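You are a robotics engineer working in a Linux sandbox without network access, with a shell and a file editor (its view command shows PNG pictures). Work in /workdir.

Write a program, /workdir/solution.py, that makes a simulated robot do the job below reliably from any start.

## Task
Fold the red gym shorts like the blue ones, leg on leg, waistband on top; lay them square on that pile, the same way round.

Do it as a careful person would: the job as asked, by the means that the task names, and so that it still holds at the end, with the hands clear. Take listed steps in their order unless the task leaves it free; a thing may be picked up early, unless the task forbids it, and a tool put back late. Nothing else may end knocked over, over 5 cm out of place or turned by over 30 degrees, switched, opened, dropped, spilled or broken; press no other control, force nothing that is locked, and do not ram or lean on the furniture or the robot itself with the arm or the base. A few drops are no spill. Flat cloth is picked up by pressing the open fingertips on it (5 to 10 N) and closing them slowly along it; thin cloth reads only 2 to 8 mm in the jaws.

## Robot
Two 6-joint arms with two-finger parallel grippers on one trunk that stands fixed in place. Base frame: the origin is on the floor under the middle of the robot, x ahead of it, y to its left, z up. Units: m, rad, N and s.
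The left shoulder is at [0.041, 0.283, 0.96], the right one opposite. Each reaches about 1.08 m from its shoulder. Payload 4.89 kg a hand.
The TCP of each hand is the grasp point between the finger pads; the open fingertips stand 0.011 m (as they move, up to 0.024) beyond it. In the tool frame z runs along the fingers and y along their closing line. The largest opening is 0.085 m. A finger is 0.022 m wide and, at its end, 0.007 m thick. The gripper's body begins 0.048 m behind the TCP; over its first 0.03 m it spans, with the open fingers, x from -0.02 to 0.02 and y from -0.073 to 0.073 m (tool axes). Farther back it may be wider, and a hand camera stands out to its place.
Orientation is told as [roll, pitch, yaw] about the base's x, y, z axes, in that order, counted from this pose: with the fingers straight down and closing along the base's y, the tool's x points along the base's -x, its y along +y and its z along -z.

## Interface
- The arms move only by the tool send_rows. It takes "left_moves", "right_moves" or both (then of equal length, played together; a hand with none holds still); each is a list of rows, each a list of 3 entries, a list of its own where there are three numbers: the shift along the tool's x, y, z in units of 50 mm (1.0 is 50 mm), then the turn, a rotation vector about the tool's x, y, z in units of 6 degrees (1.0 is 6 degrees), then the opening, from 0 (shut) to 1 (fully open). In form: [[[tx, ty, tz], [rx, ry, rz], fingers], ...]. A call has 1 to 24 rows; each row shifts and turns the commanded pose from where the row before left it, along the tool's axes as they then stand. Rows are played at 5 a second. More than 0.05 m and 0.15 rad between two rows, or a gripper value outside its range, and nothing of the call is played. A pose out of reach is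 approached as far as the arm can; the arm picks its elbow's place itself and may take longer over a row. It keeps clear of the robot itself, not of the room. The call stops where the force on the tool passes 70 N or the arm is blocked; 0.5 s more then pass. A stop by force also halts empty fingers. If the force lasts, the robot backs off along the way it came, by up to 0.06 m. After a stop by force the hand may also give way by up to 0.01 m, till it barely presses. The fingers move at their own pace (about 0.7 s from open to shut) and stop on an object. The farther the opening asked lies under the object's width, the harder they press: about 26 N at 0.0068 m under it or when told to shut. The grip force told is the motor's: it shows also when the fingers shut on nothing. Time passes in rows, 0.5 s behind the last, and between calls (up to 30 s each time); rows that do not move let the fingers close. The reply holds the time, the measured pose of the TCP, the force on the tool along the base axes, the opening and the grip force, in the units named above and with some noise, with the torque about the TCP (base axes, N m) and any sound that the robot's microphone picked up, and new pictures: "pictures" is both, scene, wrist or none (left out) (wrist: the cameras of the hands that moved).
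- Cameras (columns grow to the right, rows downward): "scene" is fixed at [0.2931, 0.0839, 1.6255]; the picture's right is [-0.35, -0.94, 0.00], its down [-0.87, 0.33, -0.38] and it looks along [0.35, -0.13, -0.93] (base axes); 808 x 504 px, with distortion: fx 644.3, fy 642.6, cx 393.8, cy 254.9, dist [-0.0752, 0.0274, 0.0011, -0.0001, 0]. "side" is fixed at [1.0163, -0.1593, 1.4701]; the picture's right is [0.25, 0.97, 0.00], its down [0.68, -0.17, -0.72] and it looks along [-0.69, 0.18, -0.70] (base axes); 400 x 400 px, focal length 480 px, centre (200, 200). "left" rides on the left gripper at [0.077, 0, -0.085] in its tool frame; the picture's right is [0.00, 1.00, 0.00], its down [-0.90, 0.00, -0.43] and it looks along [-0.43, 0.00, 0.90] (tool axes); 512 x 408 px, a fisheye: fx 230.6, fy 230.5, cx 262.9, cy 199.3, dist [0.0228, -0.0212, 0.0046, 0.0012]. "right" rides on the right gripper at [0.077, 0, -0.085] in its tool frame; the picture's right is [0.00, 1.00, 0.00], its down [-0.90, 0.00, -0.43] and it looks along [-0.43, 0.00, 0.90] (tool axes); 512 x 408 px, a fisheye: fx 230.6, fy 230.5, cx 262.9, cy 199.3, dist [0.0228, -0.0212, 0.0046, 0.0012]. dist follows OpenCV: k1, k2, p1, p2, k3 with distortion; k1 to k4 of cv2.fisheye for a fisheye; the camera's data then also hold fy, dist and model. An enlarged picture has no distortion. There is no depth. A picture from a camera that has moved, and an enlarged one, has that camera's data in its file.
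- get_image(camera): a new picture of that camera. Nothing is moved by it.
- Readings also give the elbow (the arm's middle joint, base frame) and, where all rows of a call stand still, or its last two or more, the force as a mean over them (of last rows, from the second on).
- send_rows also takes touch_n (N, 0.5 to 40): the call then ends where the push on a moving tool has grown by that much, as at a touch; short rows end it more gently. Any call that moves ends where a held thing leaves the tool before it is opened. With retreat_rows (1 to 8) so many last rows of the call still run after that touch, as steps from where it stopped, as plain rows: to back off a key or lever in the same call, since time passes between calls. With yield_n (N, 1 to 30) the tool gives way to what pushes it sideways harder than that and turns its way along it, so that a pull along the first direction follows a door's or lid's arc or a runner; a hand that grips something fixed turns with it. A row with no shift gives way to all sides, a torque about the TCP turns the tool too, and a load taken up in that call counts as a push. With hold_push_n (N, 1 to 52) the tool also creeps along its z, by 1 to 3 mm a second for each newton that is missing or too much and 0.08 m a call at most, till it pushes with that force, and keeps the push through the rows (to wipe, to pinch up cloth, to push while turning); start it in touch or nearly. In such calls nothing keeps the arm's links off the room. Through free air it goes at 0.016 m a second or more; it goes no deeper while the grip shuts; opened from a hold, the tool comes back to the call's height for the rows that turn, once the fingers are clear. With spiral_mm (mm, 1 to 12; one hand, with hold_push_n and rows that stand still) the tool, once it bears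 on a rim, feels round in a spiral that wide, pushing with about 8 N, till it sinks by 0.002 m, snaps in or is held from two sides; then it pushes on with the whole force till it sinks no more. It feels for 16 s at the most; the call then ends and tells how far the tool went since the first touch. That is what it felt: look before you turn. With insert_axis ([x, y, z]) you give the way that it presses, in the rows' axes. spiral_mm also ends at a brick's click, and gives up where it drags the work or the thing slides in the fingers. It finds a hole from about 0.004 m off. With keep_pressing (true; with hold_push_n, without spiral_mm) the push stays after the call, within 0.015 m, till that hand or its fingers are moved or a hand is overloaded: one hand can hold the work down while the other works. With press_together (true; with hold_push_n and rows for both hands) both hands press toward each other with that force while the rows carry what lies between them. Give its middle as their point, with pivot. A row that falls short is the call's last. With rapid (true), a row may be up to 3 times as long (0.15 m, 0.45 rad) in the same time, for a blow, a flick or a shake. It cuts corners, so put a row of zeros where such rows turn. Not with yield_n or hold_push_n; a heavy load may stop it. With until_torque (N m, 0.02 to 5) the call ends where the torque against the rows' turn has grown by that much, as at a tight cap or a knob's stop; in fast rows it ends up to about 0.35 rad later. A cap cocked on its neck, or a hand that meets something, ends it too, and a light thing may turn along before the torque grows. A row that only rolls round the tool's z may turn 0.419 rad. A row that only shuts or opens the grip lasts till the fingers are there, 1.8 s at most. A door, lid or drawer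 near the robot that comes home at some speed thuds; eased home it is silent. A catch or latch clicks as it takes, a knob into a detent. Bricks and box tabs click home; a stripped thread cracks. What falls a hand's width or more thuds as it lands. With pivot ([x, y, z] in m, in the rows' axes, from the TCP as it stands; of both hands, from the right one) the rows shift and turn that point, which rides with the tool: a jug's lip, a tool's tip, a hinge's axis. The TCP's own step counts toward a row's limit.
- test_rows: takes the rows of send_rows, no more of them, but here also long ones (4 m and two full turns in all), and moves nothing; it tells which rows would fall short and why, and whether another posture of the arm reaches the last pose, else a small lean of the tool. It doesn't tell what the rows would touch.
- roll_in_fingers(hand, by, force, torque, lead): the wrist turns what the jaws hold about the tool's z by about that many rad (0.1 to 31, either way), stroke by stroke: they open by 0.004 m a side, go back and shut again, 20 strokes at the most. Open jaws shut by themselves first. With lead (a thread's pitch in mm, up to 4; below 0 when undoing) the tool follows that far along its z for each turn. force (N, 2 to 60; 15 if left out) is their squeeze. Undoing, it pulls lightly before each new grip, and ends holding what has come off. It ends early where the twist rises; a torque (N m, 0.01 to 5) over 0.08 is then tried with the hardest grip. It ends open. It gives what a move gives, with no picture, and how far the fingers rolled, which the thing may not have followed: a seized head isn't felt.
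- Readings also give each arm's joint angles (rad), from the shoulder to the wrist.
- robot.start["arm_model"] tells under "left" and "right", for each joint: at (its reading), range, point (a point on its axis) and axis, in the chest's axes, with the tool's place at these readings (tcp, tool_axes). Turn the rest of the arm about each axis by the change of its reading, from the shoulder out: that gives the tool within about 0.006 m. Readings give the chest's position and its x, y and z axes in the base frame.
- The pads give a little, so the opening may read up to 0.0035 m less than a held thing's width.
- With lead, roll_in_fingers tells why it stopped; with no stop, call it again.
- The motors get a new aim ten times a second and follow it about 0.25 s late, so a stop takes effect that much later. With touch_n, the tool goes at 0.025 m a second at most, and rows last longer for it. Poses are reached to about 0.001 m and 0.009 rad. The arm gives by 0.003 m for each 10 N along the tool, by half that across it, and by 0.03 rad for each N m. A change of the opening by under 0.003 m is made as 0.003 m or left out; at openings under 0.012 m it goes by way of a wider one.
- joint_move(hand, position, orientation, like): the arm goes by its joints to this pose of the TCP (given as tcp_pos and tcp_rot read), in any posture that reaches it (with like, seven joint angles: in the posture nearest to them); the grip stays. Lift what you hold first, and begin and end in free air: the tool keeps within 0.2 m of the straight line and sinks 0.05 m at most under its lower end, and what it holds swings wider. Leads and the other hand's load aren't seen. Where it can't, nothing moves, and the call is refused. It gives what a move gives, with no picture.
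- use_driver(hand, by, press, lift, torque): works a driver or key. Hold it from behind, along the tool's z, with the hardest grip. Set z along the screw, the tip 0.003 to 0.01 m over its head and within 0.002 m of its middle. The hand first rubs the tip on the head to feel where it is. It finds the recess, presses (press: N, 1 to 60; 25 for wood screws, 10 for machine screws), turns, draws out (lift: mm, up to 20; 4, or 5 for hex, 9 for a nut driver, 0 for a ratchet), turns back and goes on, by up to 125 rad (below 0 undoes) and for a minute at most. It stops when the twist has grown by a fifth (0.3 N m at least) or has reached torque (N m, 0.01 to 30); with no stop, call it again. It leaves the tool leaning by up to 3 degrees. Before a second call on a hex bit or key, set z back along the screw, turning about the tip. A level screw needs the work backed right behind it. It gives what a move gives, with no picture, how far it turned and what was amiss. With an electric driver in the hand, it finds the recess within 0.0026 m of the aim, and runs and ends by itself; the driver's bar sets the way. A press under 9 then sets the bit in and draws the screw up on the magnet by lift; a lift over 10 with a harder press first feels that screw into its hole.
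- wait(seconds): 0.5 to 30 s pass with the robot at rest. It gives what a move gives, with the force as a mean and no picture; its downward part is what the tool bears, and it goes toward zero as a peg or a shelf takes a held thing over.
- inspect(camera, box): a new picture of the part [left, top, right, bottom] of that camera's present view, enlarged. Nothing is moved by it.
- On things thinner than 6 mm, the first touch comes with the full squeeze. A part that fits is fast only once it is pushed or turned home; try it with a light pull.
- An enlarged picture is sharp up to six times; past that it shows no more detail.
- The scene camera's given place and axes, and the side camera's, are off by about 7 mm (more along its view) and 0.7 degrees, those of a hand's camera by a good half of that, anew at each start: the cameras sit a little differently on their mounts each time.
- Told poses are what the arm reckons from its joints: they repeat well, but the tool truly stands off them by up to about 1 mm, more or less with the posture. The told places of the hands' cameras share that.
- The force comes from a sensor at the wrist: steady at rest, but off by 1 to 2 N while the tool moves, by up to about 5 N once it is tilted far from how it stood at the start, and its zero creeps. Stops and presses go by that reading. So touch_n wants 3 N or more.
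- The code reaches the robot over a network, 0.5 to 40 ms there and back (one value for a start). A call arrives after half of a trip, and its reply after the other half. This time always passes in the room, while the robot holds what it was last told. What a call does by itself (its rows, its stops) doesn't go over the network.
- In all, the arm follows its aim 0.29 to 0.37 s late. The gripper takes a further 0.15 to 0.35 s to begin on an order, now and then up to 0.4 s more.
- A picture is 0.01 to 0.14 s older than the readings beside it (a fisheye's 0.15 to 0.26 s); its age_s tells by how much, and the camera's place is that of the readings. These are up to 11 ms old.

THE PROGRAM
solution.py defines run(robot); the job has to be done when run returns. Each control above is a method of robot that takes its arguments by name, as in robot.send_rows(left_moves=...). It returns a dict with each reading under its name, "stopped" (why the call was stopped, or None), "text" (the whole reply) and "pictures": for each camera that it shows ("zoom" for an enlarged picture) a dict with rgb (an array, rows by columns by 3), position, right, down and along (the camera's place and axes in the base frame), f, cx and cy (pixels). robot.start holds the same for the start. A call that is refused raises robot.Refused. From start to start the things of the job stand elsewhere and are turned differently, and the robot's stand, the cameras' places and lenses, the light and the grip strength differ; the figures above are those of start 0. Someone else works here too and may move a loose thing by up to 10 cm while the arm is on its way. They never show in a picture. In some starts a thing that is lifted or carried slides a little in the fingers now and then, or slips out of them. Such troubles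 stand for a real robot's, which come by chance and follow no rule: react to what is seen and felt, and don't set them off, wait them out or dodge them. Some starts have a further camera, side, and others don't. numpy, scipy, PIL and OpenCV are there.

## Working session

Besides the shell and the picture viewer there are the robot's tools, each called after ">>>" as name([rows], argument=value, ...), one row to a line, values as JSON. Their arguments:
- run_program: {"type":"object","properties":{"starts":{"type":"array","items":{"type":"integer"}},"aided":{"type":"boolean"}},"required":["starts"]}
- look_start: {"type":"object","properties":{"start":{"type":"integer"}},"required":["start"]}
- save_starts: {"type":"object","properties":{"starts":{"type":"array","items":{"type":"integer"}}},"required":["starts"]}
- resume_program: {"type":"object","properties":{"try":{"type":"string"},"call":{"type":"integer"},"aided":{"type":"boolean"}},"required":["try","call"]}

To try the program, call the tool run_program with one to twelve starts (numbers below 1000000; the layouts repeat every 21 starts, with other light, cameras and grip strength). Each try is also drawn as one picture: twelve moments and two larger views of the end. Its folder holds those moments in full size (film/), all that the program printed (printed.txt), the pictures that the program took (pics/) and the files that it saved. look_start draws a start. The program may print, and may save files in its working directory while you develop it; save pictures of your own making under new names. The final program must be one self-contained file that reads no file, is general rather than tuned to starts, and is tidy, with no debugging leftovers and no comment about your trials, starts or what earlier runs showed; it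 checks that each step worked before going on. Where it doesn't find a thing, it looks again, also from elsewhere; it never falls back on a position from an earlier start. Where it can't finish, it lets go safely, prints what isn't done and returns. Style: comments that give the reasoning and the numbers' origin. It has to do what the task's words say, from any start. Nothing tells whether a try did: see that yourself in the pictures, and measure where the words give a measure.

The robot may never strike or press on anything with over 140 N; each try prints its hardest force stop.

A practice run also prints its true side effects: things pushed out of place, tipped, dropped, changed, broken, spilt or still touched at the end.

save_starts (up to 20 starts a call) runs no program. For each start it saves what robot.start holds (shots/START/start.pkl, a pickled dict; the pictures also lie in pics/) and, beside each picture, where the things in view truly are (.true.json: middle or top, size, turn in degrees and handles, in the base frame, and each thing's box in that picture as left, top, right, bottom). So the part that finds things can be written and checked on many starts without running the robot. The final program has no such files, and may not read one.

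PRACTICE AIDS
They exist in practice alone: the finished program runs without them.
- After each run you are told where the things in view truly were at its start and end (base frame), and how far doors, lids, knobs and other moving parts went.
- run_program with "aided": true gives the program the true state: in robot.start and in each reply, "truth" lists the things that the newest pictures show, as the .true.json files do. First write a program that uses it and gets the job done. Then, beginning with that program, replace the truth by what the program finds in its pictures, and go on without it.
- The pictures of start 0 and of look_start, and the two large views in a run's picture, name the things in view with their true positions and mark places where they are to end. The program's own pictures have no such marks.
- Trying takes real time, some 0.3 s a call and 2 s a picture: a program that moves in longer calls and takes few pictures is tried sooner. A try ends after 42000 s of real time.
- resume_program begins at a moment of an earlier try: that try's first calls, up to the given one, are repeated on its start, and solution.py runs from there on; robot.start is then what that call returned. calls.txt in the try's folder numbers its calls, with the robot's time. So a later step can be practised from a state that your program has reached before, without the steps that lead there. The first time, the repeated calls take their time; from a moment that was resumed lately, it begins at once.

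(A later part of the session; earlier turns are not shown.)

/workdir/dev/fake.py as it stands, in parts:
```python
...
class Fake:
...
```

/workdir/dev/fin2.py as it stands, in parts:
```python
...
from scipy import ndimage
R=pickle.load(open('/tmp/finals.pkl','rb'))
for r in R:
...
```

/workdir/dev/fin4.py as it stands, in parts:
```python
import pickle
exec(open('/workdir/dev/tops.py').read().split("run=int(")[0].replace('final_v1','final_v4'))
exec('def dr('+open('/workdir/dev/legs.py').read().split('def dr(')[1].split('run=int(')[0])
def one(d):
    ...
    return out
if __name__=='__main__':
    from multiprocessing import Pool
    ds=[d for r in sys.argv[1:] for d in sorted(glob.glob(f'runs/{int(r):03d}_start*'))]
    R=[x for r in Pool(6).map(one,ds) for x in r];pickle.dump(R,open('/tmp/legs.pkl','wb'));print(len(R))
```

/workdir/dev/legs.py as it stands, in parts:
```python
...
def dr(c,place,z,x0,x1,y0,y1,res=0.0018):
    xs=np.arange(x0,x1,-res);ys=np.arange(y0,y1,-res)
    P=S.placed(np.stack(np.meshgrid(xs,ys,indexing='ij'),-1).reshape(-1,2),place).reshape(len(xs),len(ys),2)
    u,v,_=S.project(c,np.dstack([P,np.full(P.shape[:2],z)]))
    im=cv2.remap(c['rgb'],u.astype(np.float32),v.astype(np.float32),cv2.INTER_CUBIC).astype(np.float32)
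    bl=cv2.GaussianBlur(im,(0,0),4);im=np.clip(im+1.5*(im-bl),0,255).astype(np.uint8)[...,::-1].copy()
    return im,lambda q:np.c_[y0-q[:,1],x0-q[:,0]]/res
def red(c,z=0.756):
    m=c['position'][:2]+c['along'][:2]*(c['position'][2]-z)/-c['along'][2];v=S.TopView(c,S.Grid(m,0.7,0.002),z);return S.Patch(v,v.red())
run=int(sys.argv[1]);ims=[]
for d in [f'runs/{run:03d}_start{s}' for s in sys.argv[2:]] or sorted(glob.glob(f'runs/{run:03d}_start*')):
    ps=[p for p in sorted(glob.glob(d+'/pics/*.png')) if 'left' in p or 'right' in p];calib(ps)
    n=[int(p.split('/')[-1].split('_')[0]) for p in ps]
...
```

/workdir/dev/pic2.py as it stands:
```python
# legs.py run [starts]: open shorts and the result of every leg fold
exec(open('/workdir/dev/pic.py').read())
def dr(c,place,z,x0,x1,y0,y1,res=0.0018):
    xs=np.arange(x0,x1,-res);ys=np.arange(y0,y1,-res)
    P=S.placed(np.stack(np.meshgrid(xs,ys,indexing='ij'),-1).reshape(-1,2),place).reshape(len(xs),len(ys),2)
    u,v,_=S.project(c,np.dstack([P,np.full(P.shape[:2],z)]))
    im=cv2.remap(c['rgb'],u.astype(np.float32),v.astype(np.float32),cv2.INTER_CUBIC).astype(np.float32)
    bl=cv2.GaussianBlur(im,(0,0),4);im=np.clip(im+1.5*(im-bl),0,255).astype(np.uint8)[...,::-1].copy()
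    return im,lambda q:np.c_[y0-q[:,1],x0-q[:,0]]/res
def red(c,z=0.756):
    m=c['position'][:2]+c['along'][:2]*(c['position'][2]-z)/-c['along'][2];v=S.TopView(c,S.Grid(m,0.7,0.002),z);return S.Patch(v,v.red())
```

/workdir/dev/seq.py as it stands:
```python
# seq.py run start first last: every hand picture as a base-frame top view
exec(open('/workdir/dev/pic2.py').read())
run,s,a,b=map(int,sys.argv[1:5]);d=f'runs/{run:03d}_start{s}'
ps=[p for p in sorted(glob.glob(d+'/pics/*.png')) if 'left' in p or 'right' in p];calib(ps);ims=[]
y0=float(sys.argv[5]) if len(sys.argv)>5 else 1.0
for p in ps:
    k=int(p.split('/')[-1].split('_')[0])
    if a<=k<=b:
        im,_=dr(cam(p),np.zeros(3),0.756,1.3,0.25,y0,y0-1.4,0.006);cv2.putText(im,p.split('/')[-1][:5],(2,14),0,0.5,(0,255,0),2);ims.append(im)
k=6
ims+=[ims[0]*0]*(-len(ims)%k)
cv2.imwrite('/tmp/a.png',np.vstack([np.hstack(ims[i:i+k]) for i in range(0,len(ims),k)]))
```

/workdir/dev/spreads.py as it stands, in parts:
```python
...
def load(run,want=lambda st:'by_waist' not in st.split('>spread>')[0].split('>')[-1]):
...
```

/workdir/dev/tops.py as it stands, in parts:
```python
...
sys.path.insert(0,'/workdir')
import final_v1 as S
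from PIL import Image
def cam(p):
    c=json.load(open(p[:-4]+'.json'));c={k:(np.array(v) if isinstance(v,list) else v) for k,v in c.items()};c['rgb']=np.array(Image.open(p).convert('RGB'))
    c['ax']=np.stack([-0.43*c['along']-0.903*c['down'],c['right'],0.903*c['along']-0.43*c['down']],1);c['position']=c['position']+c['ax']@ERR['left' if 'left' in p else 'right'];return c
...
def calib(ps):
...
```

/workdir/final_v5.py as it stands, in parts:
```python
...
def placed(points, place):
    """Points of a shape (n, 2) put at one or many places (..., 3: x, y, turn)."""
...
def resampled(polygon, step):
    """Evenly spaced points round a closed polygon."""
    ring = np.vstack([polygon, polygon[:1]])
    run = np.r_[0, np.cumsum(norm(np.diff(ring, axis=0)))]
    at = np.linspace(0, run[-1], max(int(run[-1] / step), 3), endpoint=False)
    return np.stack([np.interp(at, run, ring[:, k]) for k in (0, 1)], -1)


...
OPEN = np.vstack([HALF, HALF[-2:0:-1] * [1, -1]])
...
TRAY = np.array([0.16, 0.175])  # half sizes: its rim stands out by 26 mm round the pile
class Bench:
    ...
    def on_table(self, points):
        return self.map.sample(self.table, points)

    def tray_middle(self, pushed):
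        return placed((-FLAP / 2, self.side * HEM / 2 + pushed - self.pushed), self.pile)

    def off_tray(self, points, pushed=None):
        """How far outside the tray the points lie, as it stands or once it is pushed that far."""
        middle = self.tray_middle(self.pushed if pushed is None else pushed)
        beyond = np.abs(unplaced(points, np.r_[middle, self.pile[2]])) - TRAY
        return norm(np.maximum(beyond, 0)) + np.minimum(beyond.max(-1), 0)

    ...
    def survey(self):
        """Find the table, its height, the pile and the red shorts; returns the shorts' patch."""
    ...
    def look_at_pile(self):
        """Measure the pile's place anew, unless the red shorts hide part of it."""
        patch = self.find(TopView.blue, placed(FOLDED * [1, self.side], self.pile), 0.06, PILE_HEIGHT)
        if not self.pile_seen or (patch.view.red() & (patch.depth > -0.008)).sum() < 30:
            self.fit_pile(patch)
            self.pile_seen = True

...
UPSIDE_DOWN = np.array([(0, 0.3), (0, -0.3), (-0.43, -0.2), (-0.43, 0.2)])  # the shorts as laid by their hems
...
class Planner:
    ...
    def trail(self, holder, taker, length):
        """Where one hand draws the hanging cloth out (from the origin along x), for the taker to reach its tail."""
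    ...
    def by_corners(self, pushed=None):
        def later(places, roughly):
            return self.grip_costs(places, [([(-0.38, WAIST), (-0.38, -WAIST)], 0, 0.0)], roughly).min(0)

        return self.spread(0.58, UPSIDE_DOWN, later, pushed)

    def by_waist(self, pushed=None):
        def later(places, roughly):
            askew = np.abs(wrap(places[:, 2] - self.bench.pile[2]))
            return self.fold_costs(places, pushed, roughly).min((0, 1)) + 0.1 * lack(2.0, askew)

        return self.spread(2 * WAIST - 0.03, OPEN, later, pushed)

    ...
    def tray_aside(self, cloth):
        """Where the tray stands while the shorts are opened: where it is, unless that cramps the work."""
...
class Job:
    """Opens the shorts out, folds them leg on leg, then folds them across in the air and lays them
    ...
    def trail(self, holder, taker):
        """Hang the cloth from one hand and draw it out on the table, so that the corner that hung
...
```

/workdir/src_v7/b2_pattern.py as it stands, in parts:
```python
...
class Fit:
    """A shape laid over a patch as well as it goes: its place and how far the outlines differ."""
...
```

```bash
cd /workdir && python dev/tops2.py 32 2>&1 | grep -v "left':" ; cp /tmp/a.png /tmp/tops032.png; ls runs/032_start2205/pics | grep png | sed 's/_\(.\).*/\1/' | tr '\n' ' '; tail -n 60 runs/032_start2205/calls.txt | tr '\n' ';'; python dev/seq.py 32 2205 100 300 0.7 >/dev/null
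```

```text
runs/032_start2205 no
2206 s/115_left.png s/125_left.png 2 beyond fold,y-,waist,y+ [ 8.  5. 12.  4.] max out 15, max in 8
   >> 2206 shift [ 1. -4.] turn 1.6 deg size [19.  9.] own-shape stick-out 8 at [  8. 108.] | past blue 15 at [-26. 199.]
2207 s/237_left.png s/251_left.png 3 beyond fold,y-,waist,y+ [ 9.  9. 12. 14.] max out 14, max in 15
   >> 2207 shift [-2.  7.] turn 0.4 deg size [21. 23.] own-shape stick-out 18 at [-166.  301.] | past blue 14 at [-29. -18.]
2208 s/142_left.png s/155_left.png 2 beyond fold,y-,waist,y+ [11. 13.  3.  8.] max out 12, max in 10
   >> 2208 shift [-5. -0.] turn -0.1 deg size [14. 21.] own-shape stick-out 16 at [-72. 296.] | past blue 12 at [-113.  306.]
2209 s/114_left.png s/125_left.png 2 beyond fold,y-,waist,y+ [ 6. -3.  2.  7.] max out 13, max in 10
   >> 2209 shift [-0.  1.] turn -2.5 deg size [7. 4.] own-shape stick-out 10 at [-267.  257.] | past blue 13 at [-57. 251.]
2210 s/405_left.png s/416_left.png 2 beyond fold,y-,waist,y+ [11. -3.  2.  5.] max out 11, max in 8
   >> 2210 shift [-3.  0.] turn 0.4 deg size [13.  1.] own-shape stick-out 8 at [-273.   29.] | past blue 11 at [-274.  255.]
2211 s/210_left.png s/222_left.png 3 beyond fold,y-,waist,y+ [ 6.  7.  8. -2.] max out 12, max in 5
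   >> 2211 shift [ 1. -3.] turn 1.0 deg size [15.  5.] own-shape stick-out 11 at [-57. 243.] | past blue 12 at [-57. 243.]
2212 /899_right.png /912_right.png 3 beyond fold,y-,waist,y+ [ 8.  5. 10.  5.] max out 16, max in 16
   >> 2212 shift [0. 2.] turn -1.8 deg size [19.  9.] own-shape stick-out 13 at [-67. 292.] | past blue 16 at [-67. 292.]
2213 s/960_left.png s/971_left.png 2 beyond fold,y-,waist,y+ [ 14. -11.   9.   8.] max out 15, max in 11
   >> 2213 shift [-3.  2.] turn 2.4 deg size [23. -3.] own-shape stick-out 9 at [-271.   33.] | past blue 15 at [-278.  260.]
2214 s/128_left.png s/141_left.png 3 beyond fold,y-,waist,y+ [ 6.  1. 10.  1.] max out 11, max in 10
   >> 2214 shift [ 0. -1.] turn 1.4 deg size [16.  2.] own-shape stick-out 11 at [-59. 232.] | past blue 11 at [15. 16.]
2215 s/224_left.png s/236_left.png 3 beyond fold,y-,waist,y+ [10. -4.  5.  5.] max out 11, max in 10
   >> 2215 shift [-4.  2.] turn -0.3 deg size [16.  1.] own-shape stick-out 11 at [  7. 104.] | past blue 11 at [-275.  203.]
2216 s/614_left.png s/625_left.png 2 beyond fold,y-,waist,y+ [11.  1.  8. 14.] max out 14, max in 13
   >> 2216 shift [-3.  4.] turn -2.2 deg size [19. 15.] own-shape stick-out 14 at [-244.  -15.] | past blue 14 at [-248.  -15.]
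000l 000r 000s 000s 002l 003r 011l 014l 016l 019l 021r 024r 026r 029r 031l 034l 047l 057r 072l 083l 092r 107l 122r 128l 129r 134l 136l 147l 155r 173r 183l 191l 203l 216r 222l 223r 228l 230l 240l 248r 260l 262l 264l 266r 165 417.8 s get_image;166 425.1 s send_rows;167 427.0 s send_rows;168 435.1 s send_rows;169 440.8 s send_rows;170 441.9 s send_rows;171 443.7 s send_rows;172 446.6 s send_rows;173 448.7 s send_rows;174 450.2 s send_rows;175 451.9 s send_rows;176 454.9 s send_rows;177 455.0 s get_image;178 458.0 s send_rows;179 459.9 s send_rows;180 463.4 s send_rows;181 467.8 s send_rows;182 467.8 s get_image;183 467.9 s get_image;184 471.3 s send_rows;185 472.8 s send_rows;186 474.6 s send_rows;187 478.1 s send_rows;188 478.1 s get_image;189 480.0 s send_rows;190 480.0 s get_image;191 482.0 s send_rows;192 483.9 s send_rows;193 487.7 s send_rows;194 493.0 s send_rows;195 496.0 s send_rows;196 497.5 s send_rows;197 498.8 s send_rows;198 501.4 s send_rows;199 501.4 s get_image;200 503.2 s send_rows;201 505.1 s send_rows;202 509.4 s send_rows;203 514.4 s send_rows;204 517.4 s send_rows;205 520.6 s send_rows;206 520.6 s get_image;207 522.9 s send_rows;208 524.8 s send_rows;209 532.7 s send_rows;210 539.0 s send_rows;211 543.1 s send_rows;212 545.9 s send_rows;213 548.0 s send_rows;214 549.5 s send_rows;215 551.3 s send_rows;216 554.6 s send_rows;217 554.7 s get_image;218 557.3 s send_rows;219 557.3 s get_image;220 559.8 s send_rows;221 559.8 s get_image;222 562.5 s send_rows;223 562.5 s get_image;224 564.9 s send_rows;
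```

View /tmp/a.png

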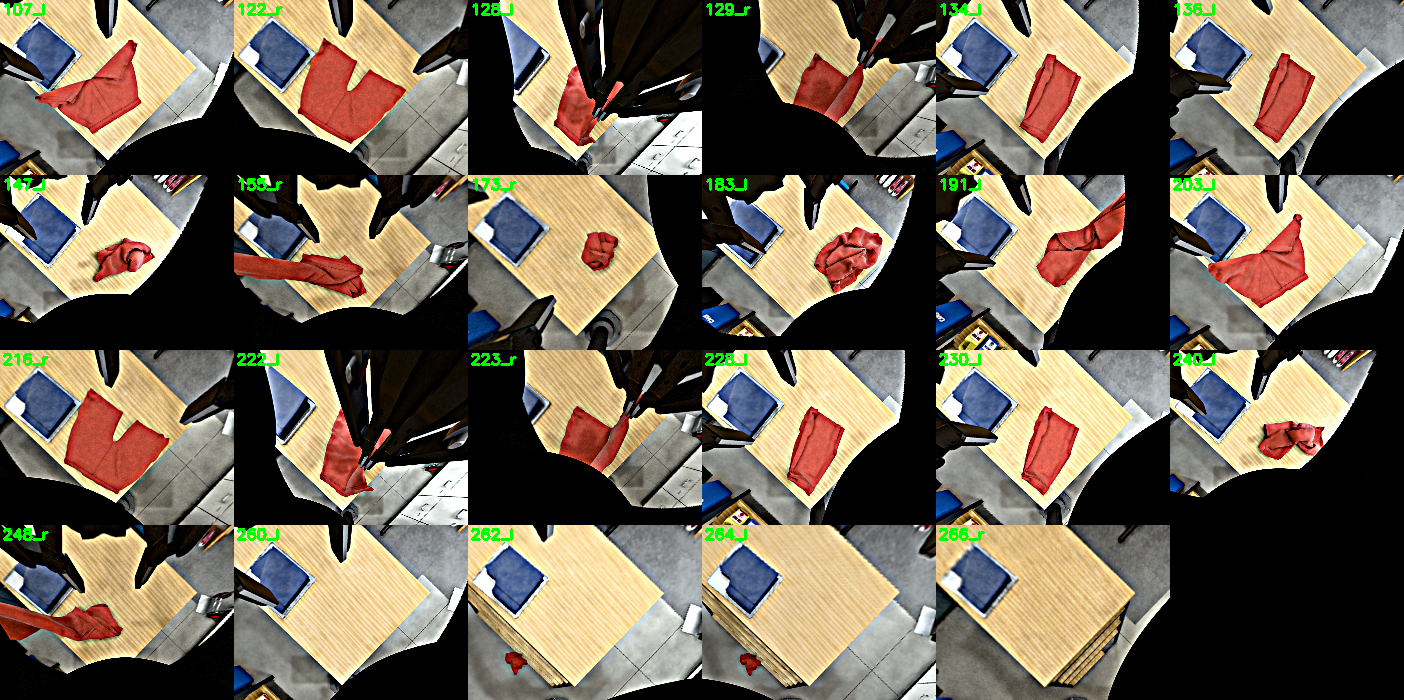

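View /workdir/runs/032_start2205/film.png

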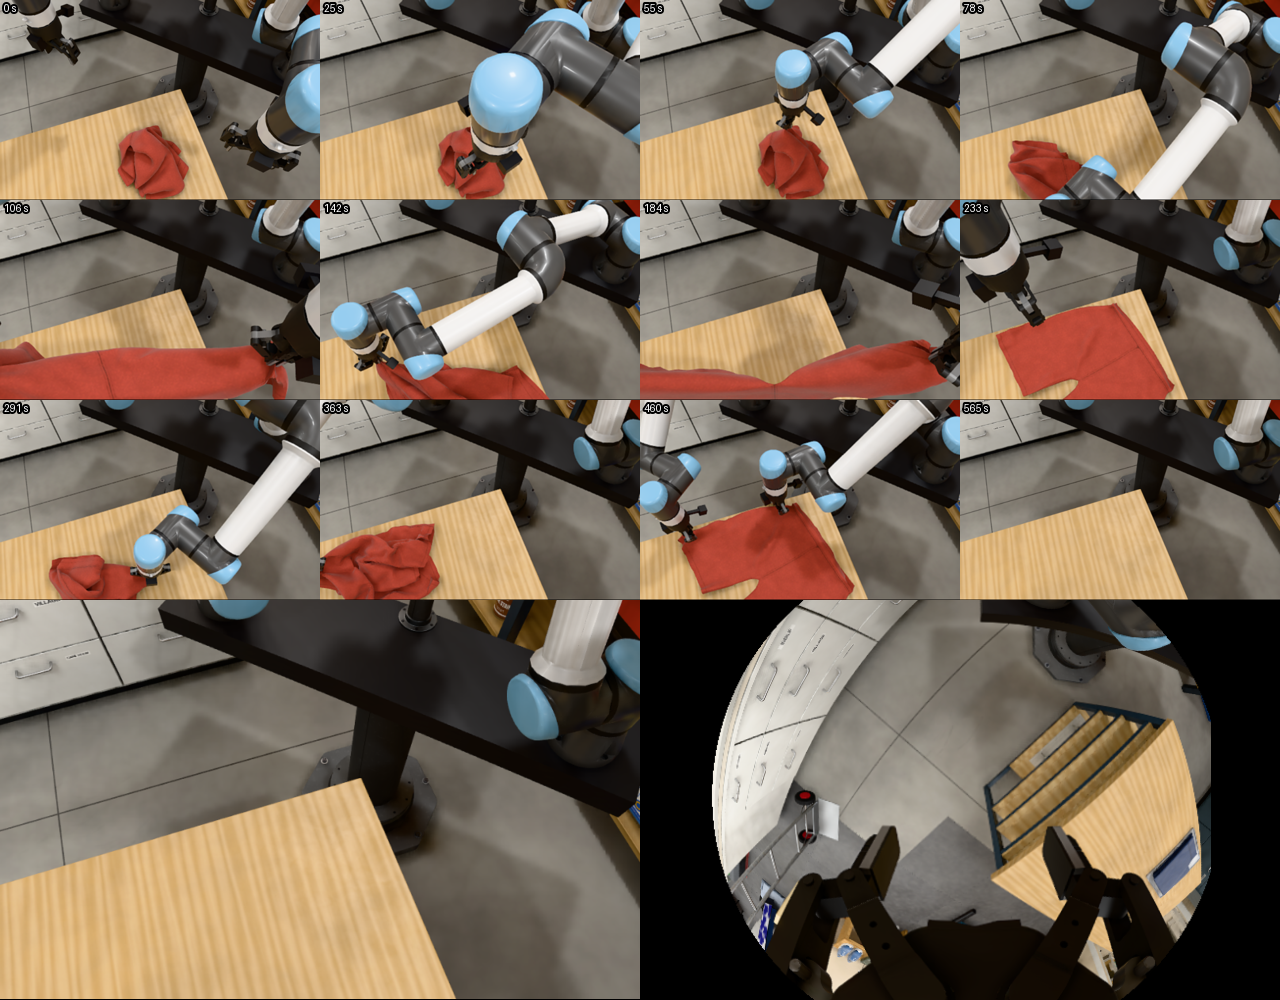

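```bash
cd /workdir; cat dev/plans.py | head -30; python dev/seq.py 32 2212 30 1000 0.7 >/dev/null; python - <<'E'
import cv2,numpy as np
a=cv2.imread('/tmp/a.png');h,w=175,234;T=[a[i:i+h,j:j+w] for i in range(0,a.shape[0],h) for j in range(0,a.shape[1],w)]
T=[cv2.resize(t[:, :],None,fx=0.82,fy=0.82,interpolation=cv2.INTER_AREA) for t in T];T+=[T[0]*0]*(-len(T)%10)
cv2.imwrite('/tmp/b.png',np.vstack([np.hstack(T[i:i+10]) for i in range(0,len(T),10)]));print(len(T))
E
```

```text
import sys,os,time;sys.path.insert(0,'/workdir/dev')
from fake import Fake
os.makedirs('/tmp/fk',exist_ok=True);os.chdir('/tmp/fk')
exec(open('/workdir/solution.py').read())
ims=[];pr=print;print=lambda *a,**k:None
L=list(map(int,sys.argv[1:])) or (0,1,2,3,5,6,7,8,9,14,17,19)
for i in L:
    f=Fake(i,globals());j=Job(f);b=j.bench;h=b.survey();b.look_at_pile();P=j.planner
    aside=P.tray_aside(h);place,side,c=P.by_waist(aside);st=P.tray_stops;lay=P.tray_for_laying(0.0)
    pr(i,b.side,b.pile.round(2),'stops',st.min(),st.max(),'aside',aside,'lay',lay,P.cross_hands(),place.round(2),round(c,4))
    im=np.zeros(b.map.shape+(3,),np.uint8);im[b.table>0]=(140,190,220)
    im=cv2.resize(im,None,fx=1.6,fy=1.6)
    px=lambda P:((np.asarray(P)-b.map.corner)/b.map.cell*1.6)[...,::-1].round().astype(np.int32)
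    pl=lambda P,c:cv2.polylines(im,[px(P)],True,c)
    pl(placed(OPEN,place),(0,0,255));k=np.argmin(P.fold_costs(place[None],aside)[...,0]);hp=np.r_[placed((0,-PULLS[k//2]*b.side),place),place[2]];pl(placed(HALF*[1,b.side],hp),(0,0,100));home=b.pile.copy();b.pile=b.pile+np.r_[b.tray_middle(aside)-b.tray_middle(0),0];b.pushed=aside;sl,la=P.for_laying(hp);b.pile,b.pushed=home,0.0;pr('   pull',PULLS[k//2],k%2,'slide',sl,la);sl is not None and pl(placed(HALF*[1,b.side],sl),(0,110,0)) is None;pl(placed(FOLDED*[1,b.side],b.pile),(255,0,0));pl(f.m['table'],(200,200,200));pl(h.outline,(100,100,255))
    for p,c in ((0,(60,60,60)),(aside,(160,0,160)),(la,(160,160,0))): pl(placed(TRAY*[(1,1),(1,-1),(-1,-1),(-1,1)],np.r_[b.tray_middle(p),b.pile[2]]),c)
    for h in HANDS: cv2.circle(im,tuple(map(int,px(b.arm[h].foot[:2]))),int(1.02/0.005),(0,255,0));cv2.circle(im,tuple(map(int,px(b.arm[h].foot[:2]))),int(.93/0.005),(0,128,0))
    im=im[::-1,::-1][:,40:-40].copy();cv2.putText(im,str(i),(5,15),0,.5,(255,255,255));ims.append(im)
while len(ims)%3: ims.append(ims[0]*0)
cv2.imwrite('/workdir/pics/a.png',np.vstack([np.hstack(ims[k:k+3]) for k in range(0,len(ims),3)]))
110
```

View /tmp/b.png

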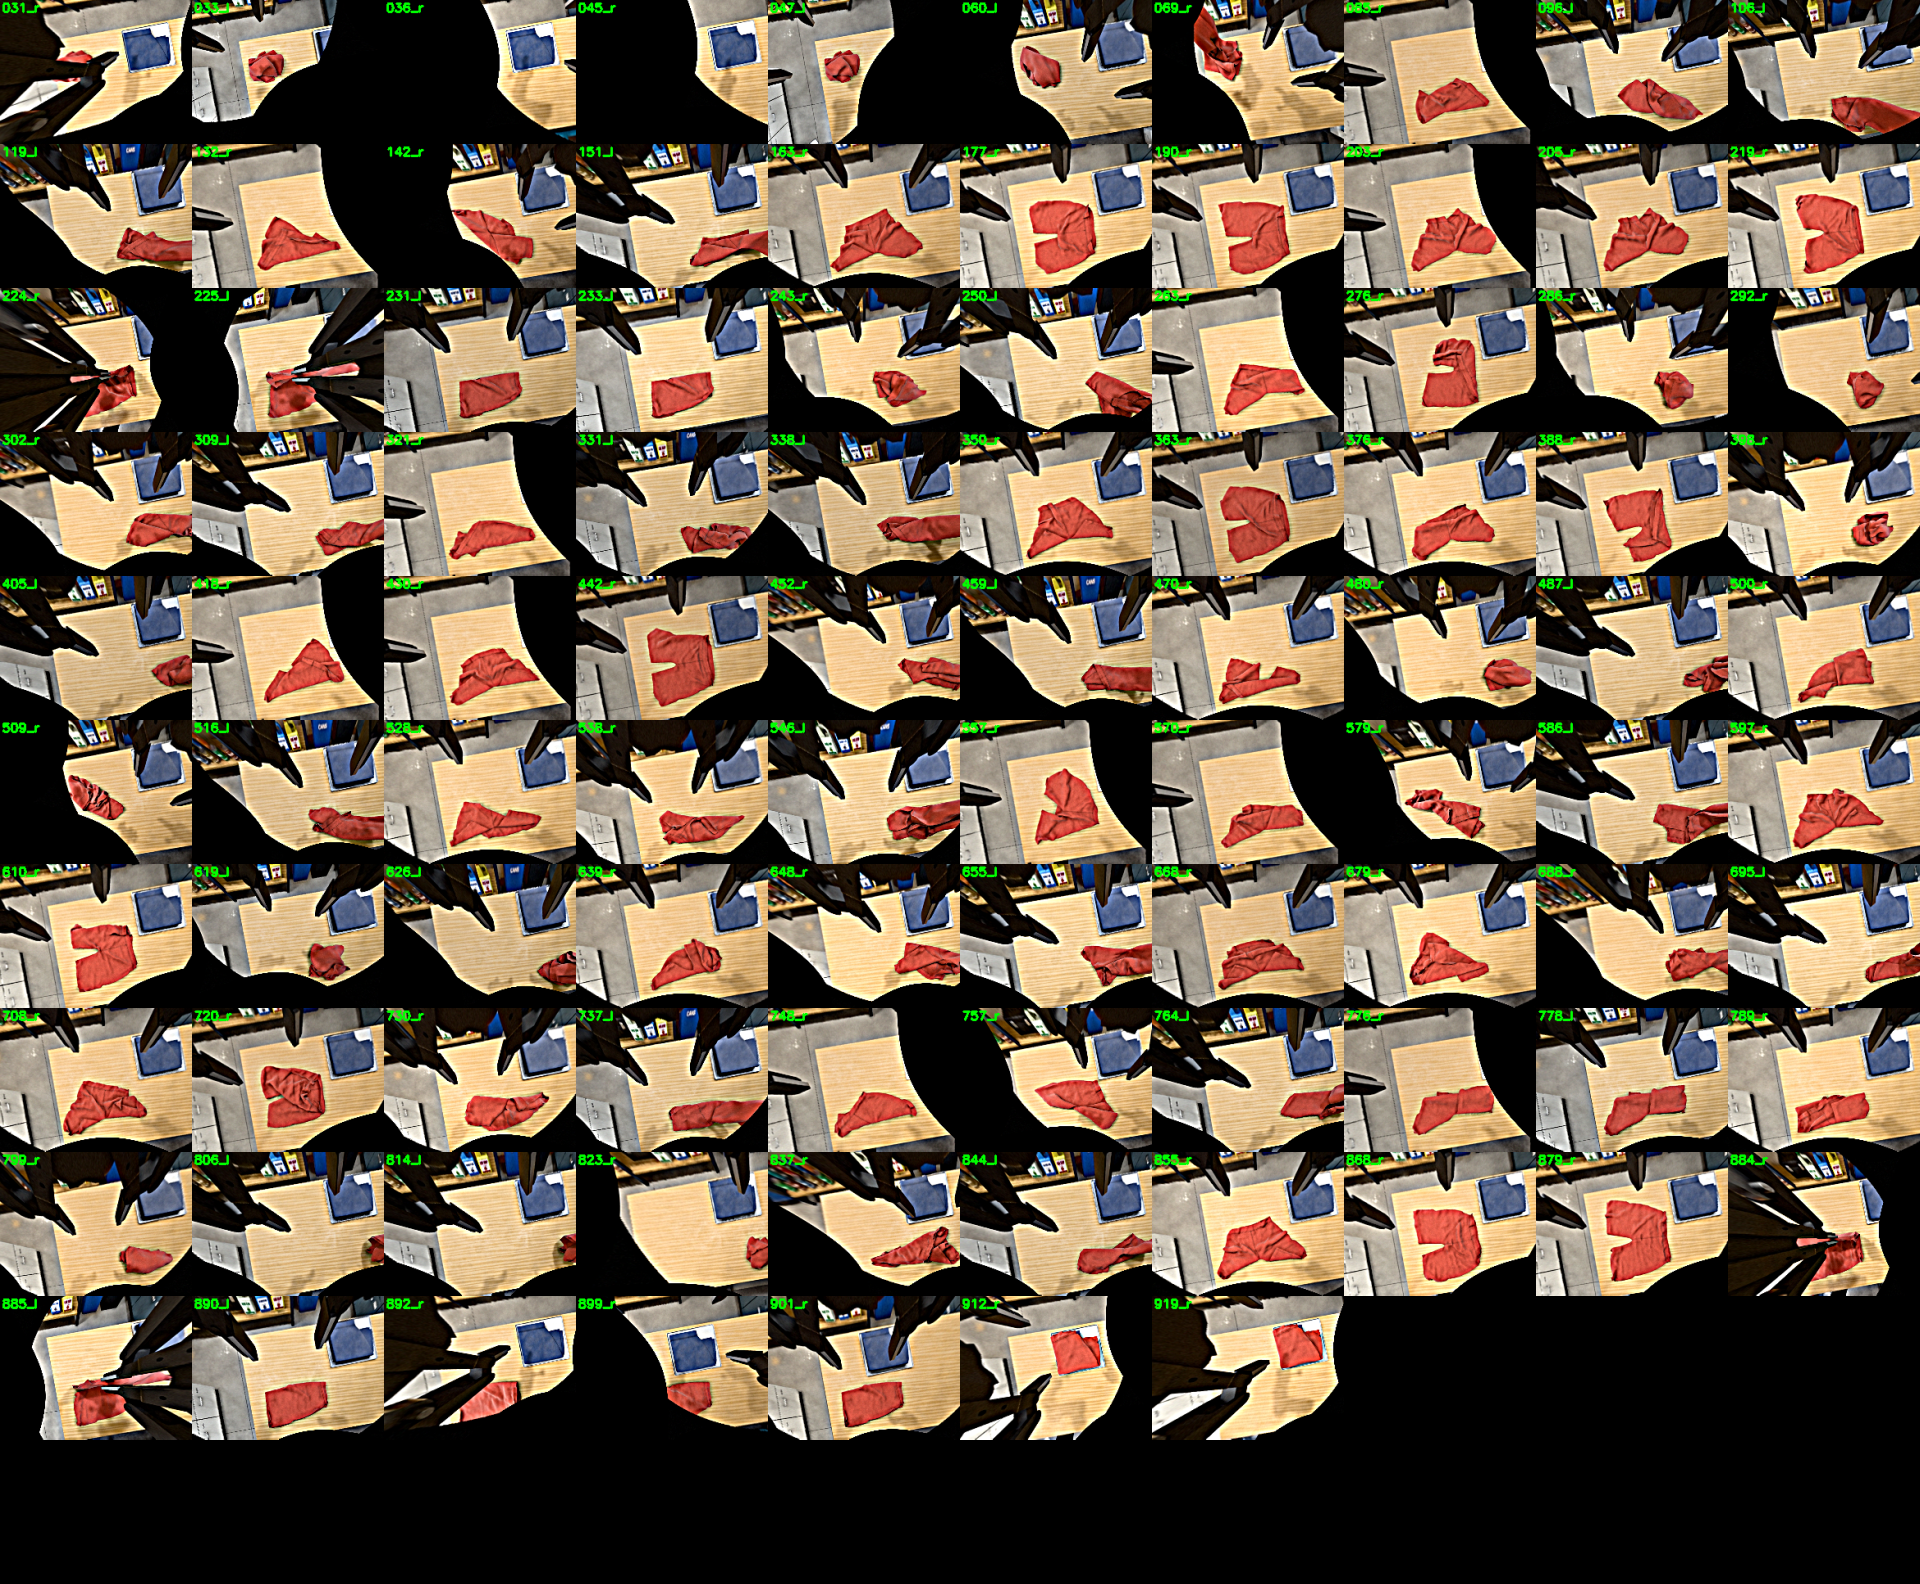

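```bash
cd /workdir && cat > dev/fin5.py <<'E'
import pickle
exec(open('/workdir/dev/tops.py').read().split("run=int(")[0].replace('final_v1','final_v5'))
exec('def dr('+open('/workdir/dev/legs.py').read().split('def dr(')[1].split('run=int(')[0])
def one(d):
    ps=[p for p in sorted(glob.glob(d+'/pics/*.png'),key=lambda p:int(p.split('/')[-1].split('_')[0])) if 'left' in p or 'right' in p];calib(ps)
    n=[int(p.split('/')[-1].split('_')[0]) for p in ps];out=[]
    for i in range(8,len(ps)):
        r=red(cam(ps[i]),0.754);o=dict(name=d[5:8]+':'+d[-4:],n=n[i],gap=n[i]-n[i-1],p=ps[i],cover=0,mean=1,worst=1)
        if r.area>0.06 and r.whole and o['gap']>=10:
            f=S.Fit(r,S.OPEN);o.update(cover=f.cover,mean=f.mean,worst=f.worst,place=f.place,middle=r.middle)
        out.append(o)
    return out
if __name__=='__main__':
    from multiprocessing import Pool
    ds=[d for r in sys.argv[1:] for d in sorted(glob.glob(f'runs/{int(r):03d}_start*'))]
    R=Pool(6).map(one,ds,1);pickle.dump(R,open('/tmp/all.pkl','wb'));print(len(R))
E
nproc; OMP_NUM_THREADS=1 python dev/fin5.py 25 26 27 28 29 32 && cat > dev/fin6.py <<'E'
exec(open('/workdir/dev/fin5.py').read().split('def one')[0])
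R=pickle.load(open('/tmp/all.pkl','rb'));L=sorted([(x,r[i+1:i+4]) for r in R for i,x in enumerate(r) if 0.014<x['mean']<0.034],key=lambda x:x[0]['mean']);print(len(L));ims=[]
for x,nx in L[:70]:
    c=cam(x['p']);im,px=dr(c,x['place'],0.754,0.08,-0.54,0.38,-0.38,0.004);cv2.polylines(im,[np.int32(px(S.OPEN)*16)],True,(255,255,0),1,cv2.LINE_AA,4)
    cv2.putText(im,'%s %d m%.0f c%.0f'%(x['name'][4:],x['n'],x['mean']*1e3,x['cover']*100),(2,11),0,0.42,(0,0,0),1);cv2.putText(im,' '.join('%.0f'%min(y['mean']*1e3,99) for y in nx),(2,150),0,0.42,(0,0,0),1);ims.append(im)
ims+=[ims[0]*0]*(-len(ims)%10);cv2.imwrite('/tmp/a.png',np.vstack([np.hstack(ims[i:i+10]) for i in range(0,len(ims),10)]))
E
sed -i 's/^R=pickle/ERR.update(left=np.zeros(3),right=np.zeros(3));R=pickle/' dev/fin6.py; python dev/fin6.py
```

```text
2
72
66
```

View /tmp/a.png

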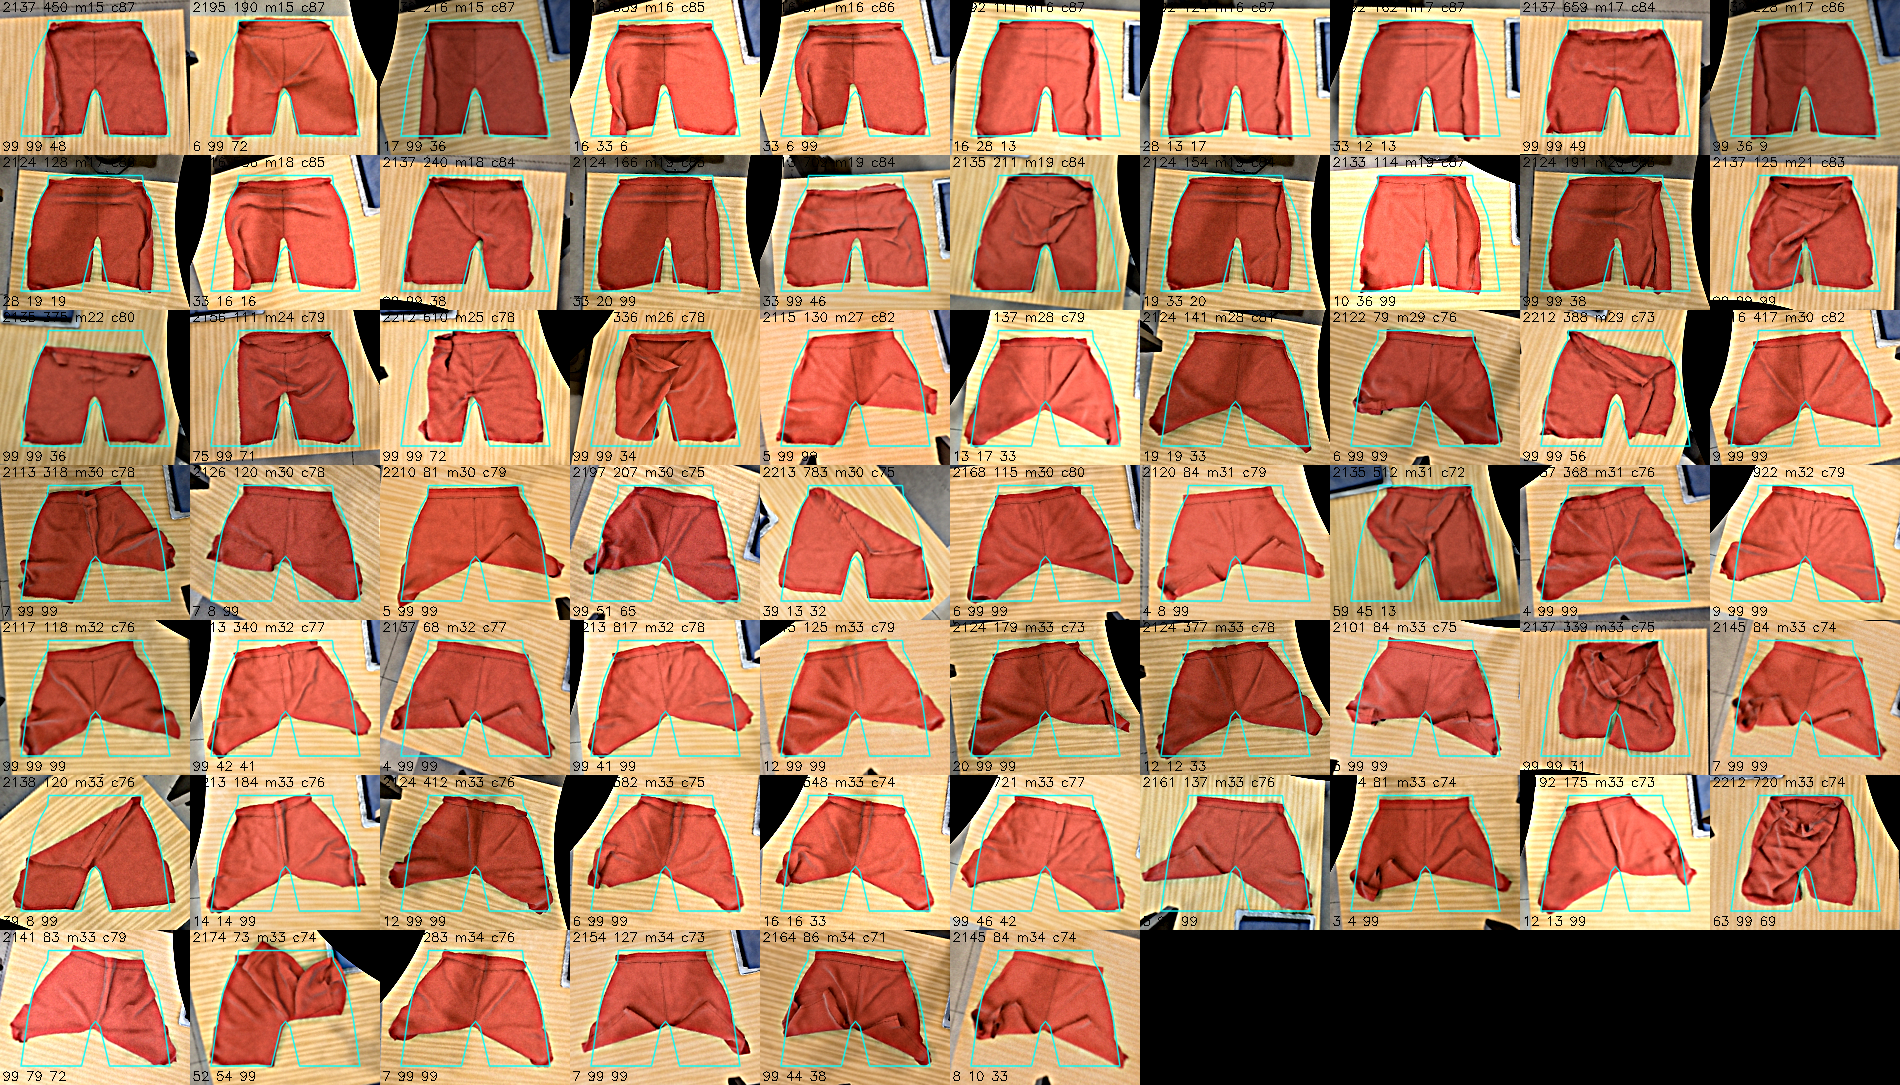

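```bash
cd /workdir && cat > dev/edges.py <<'E'
import sys,os,time;sys.path.insert(0,'/workdir/dev')
from fake import Fake
os.makedirs('/tmp/fk',exist_ok=True);os.chdir('/tmp/fk')
exec(open('/workdir/'+sys.argv[1]).read())
def one(i):
    f=Fake(i,globals());j=Job(f);b=j.bench;h=b.survey();b.look_at_pile();P=j.planner
    aside=P.tray_aside(h);b.pile=b.pile+np.r_[b.tray_middle(aside)-b.tray_middle(0),0];b.pushed=aside
    im=np.zeros(b.map.shape+(3,),np.uint8);im[b.table>0]=(140,190,220);im=cv2.resize(im,None,fx=1.6,fy=1.6)
    px=lambda P:((np.asarray(P)-b.map.corner)/b.map.cell*1.6)[...,::-1].round().astype(np.int32)
    pl=lambda P,c:cv2.polylines(im,[px(P)],True,c);s='%2d aside %5.2f'%(i,aside);cm=lambda a:(np.array(a)*100).round().astype(int).tolist()
    pl(placed(TRAY*[(1,1),(1,-1),(-1,-1),(-1,1)],np.r_[b.tray_middle(aside),b.pile[2]]),(255,0,0))
    for (place,side,c),sh,w,col in((P.by_corners(),UPSIDE_DOWN,0.32,(0,0,255)),(P.by_waist(),OPEN,0.18,(0,120,0))):
        pl(placed(sh,place),col);s+=' | hands %s body %s tray %s cost %.4f'%(cm(b.on_table(placed([(0,w),(0,-w)],place)).min()),cm(b.on_table(placed(sh,place)).min()),cm(b.off_tray(placed(resampled(sh,0.02),place)).min()),c)
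    for ho,ta,L in(('left','left',.55),('right','right',.55),('left','right',.46),('right','left',.46)):
        t=P.trail(ho,ta,L);q=placed([(0,0),(L,0)],t);pl(q,(0,0,0));s+=' t%s'%cm(b.on_table(q))
    im=im[::-1,::-1][:,90:-90].copy();cv2.putText(im,str(i),(5,15),0,.5,(255,255,255));return s,im
from multiprocessing import Pool
R=Pool(4).map(one,(0,1,2,3,5,6,7,8,9,10,11,13,14,15,16,17,18,19,20),1);print(*[r[0] for r in R],sep='\n');ims=[r[1] for r in R]
ims+=[ims[0]*0]*(-len(ims)%5);cv2.imwrite('/tmp/c.png',np.vstack([np.hstack(ims[k:k+5]) for k in range(0,len(ims),5)]))
E
OMP_NUM_THREADS=1 python dev/edges.py final_v5.py
```

```text
 0 aside  0.00 | hands 2 body 1 tray 0 cost 0.0071 | hands 4 body 1 tray 0 cost 0.0071 t[5, 15] t[15, 13] t[17, 7] t[21, 10]
 1 aside -0.32 | hands 20 body 7 tray 7 cost 0.0000 | hands 3 body 3 tray 10 cost 0.0073 t[18, 30] t[24, 17] t[18, 30] t[20, 11]
 2 aside -0.13 | hands 1 body 2 tray 4 cost 0.0062 | hands 7 body 1 tray 10 cost 0.0364 t[19, 24] t[3, -15] t[9, 32] t[3, -8]
 3 aside -0.16 | hands 3 body 5 tray 2 cost 0.0013 | hands 3 body 3 tray 2 cost 0.0075 t[20, 34] t[13, 5] t[18, 36] t[18, 7]
 5 aside -0.32 | hands 16 body 8 tray 13 cost 0.0000 | hands 12 body 7 tray 11 cost 0.0033 t[15, 31] t[21, 40] t[19, 32] t[21, 11]
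 6 aside -0.16 | hands 6 body 7 tray 8 cost 0.0000 | hands 4 body 3 tray 12 cost 0.0088 t[15, 36] t[12, 5] t[22, 41] t[17, 8]
 7 aside -0.06 | hands 3 body 5 tray 3 cost 0.0007 | hands 20 body 6 tray 4 cost 0.0017 t[18, 14] t[27, 25] t[20, 15] t[27, 10]
 8 aside -0.16 | hands 5 body 7 tray 7 cost 0.0000 | hands 6 body 6 tray 5 cost 0.0034 t[24, 24] t[15, 7] t[21, 24] t[16, 11]
 9 aside  0.00 | hands -1 body 1 tray 0 cost 0.0069 | hands 5 body -1 tray 2 cost 0.0263 t[16, 24] t[2, -7] t[9, 35] t[2, 1]
10 aside -0.16 | hands 9 body 11 tray 8 cost 0.0000 | hands 5 body 5 tray 9 cost 0.0029 t[22, 28] t[11, 11] t[20, 37] t[19, 9]
11 aside  0.00 | hands 1 body 3 tray 1 cost 0.0025 | hands 5 body 5 tray 5 cost 0.0034 t[25, 24] t[12, 12] t[22, 18] t[19, 12]
13 aside -0.32 | hands 16 body 13 tray 8 cost 0.0000 | hands 8 body 8 tray 17 cost 0.0030 t[32, 20] t[8, 11] t[29, 16] t[15, 11]
14 aside -0.08 | hands 5 body 6 tray 4 cost 0.0009 | hands 18 body 5 tray 6 cost 0.0042 t[14, 4] t[24, 20] t[16, 9] t[22, 13]
15 aside  0.00 | hands 1 body 3 tray 2 cost 0.0019 | hands 3 body 3 tray 2 cost 0.0052 t[19, 27] t[13, 9] t[21, 26] t[19, 8]
16 aside  0.00 | hands 6 body 6 tray 4 cost 0.0002 | hands 4 body 4 tray 8 cost 0.0029 t[19, 20] t[14, 14] t[24, 19] t[19, 13]
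17 aside -0.16 | hands 10 body 9 tray 9 cost 0.0000 | hands 4 body 4 tray 8 cost 0.0051 t[16, 25] t[18, 15] t[18, 29] t[20, 11]
18 aside -0.32 | hands 7 body 8 tray 20 cost 0.0000 | hands 4 body 4 tray 15 cost 0.0053 t[22, 32] t[8, 6] t[21, 18] t[13, 9]
19 aside  0.00 | hands 6 body 4 tray 4 cost 0.0015 | hands 21 body 4 tray 4 cost 0.0067 t[15, 2] t[16, 14] t[16, 6] t[22, 10]
20 aside -0.16 | hands 4 body 6 tray 7 cost 0.0001 | hands 9 body 4 tray 6 cost 0.0065 t[16, 31] t[17, 13] t[13, 34] t[20, 10]
```

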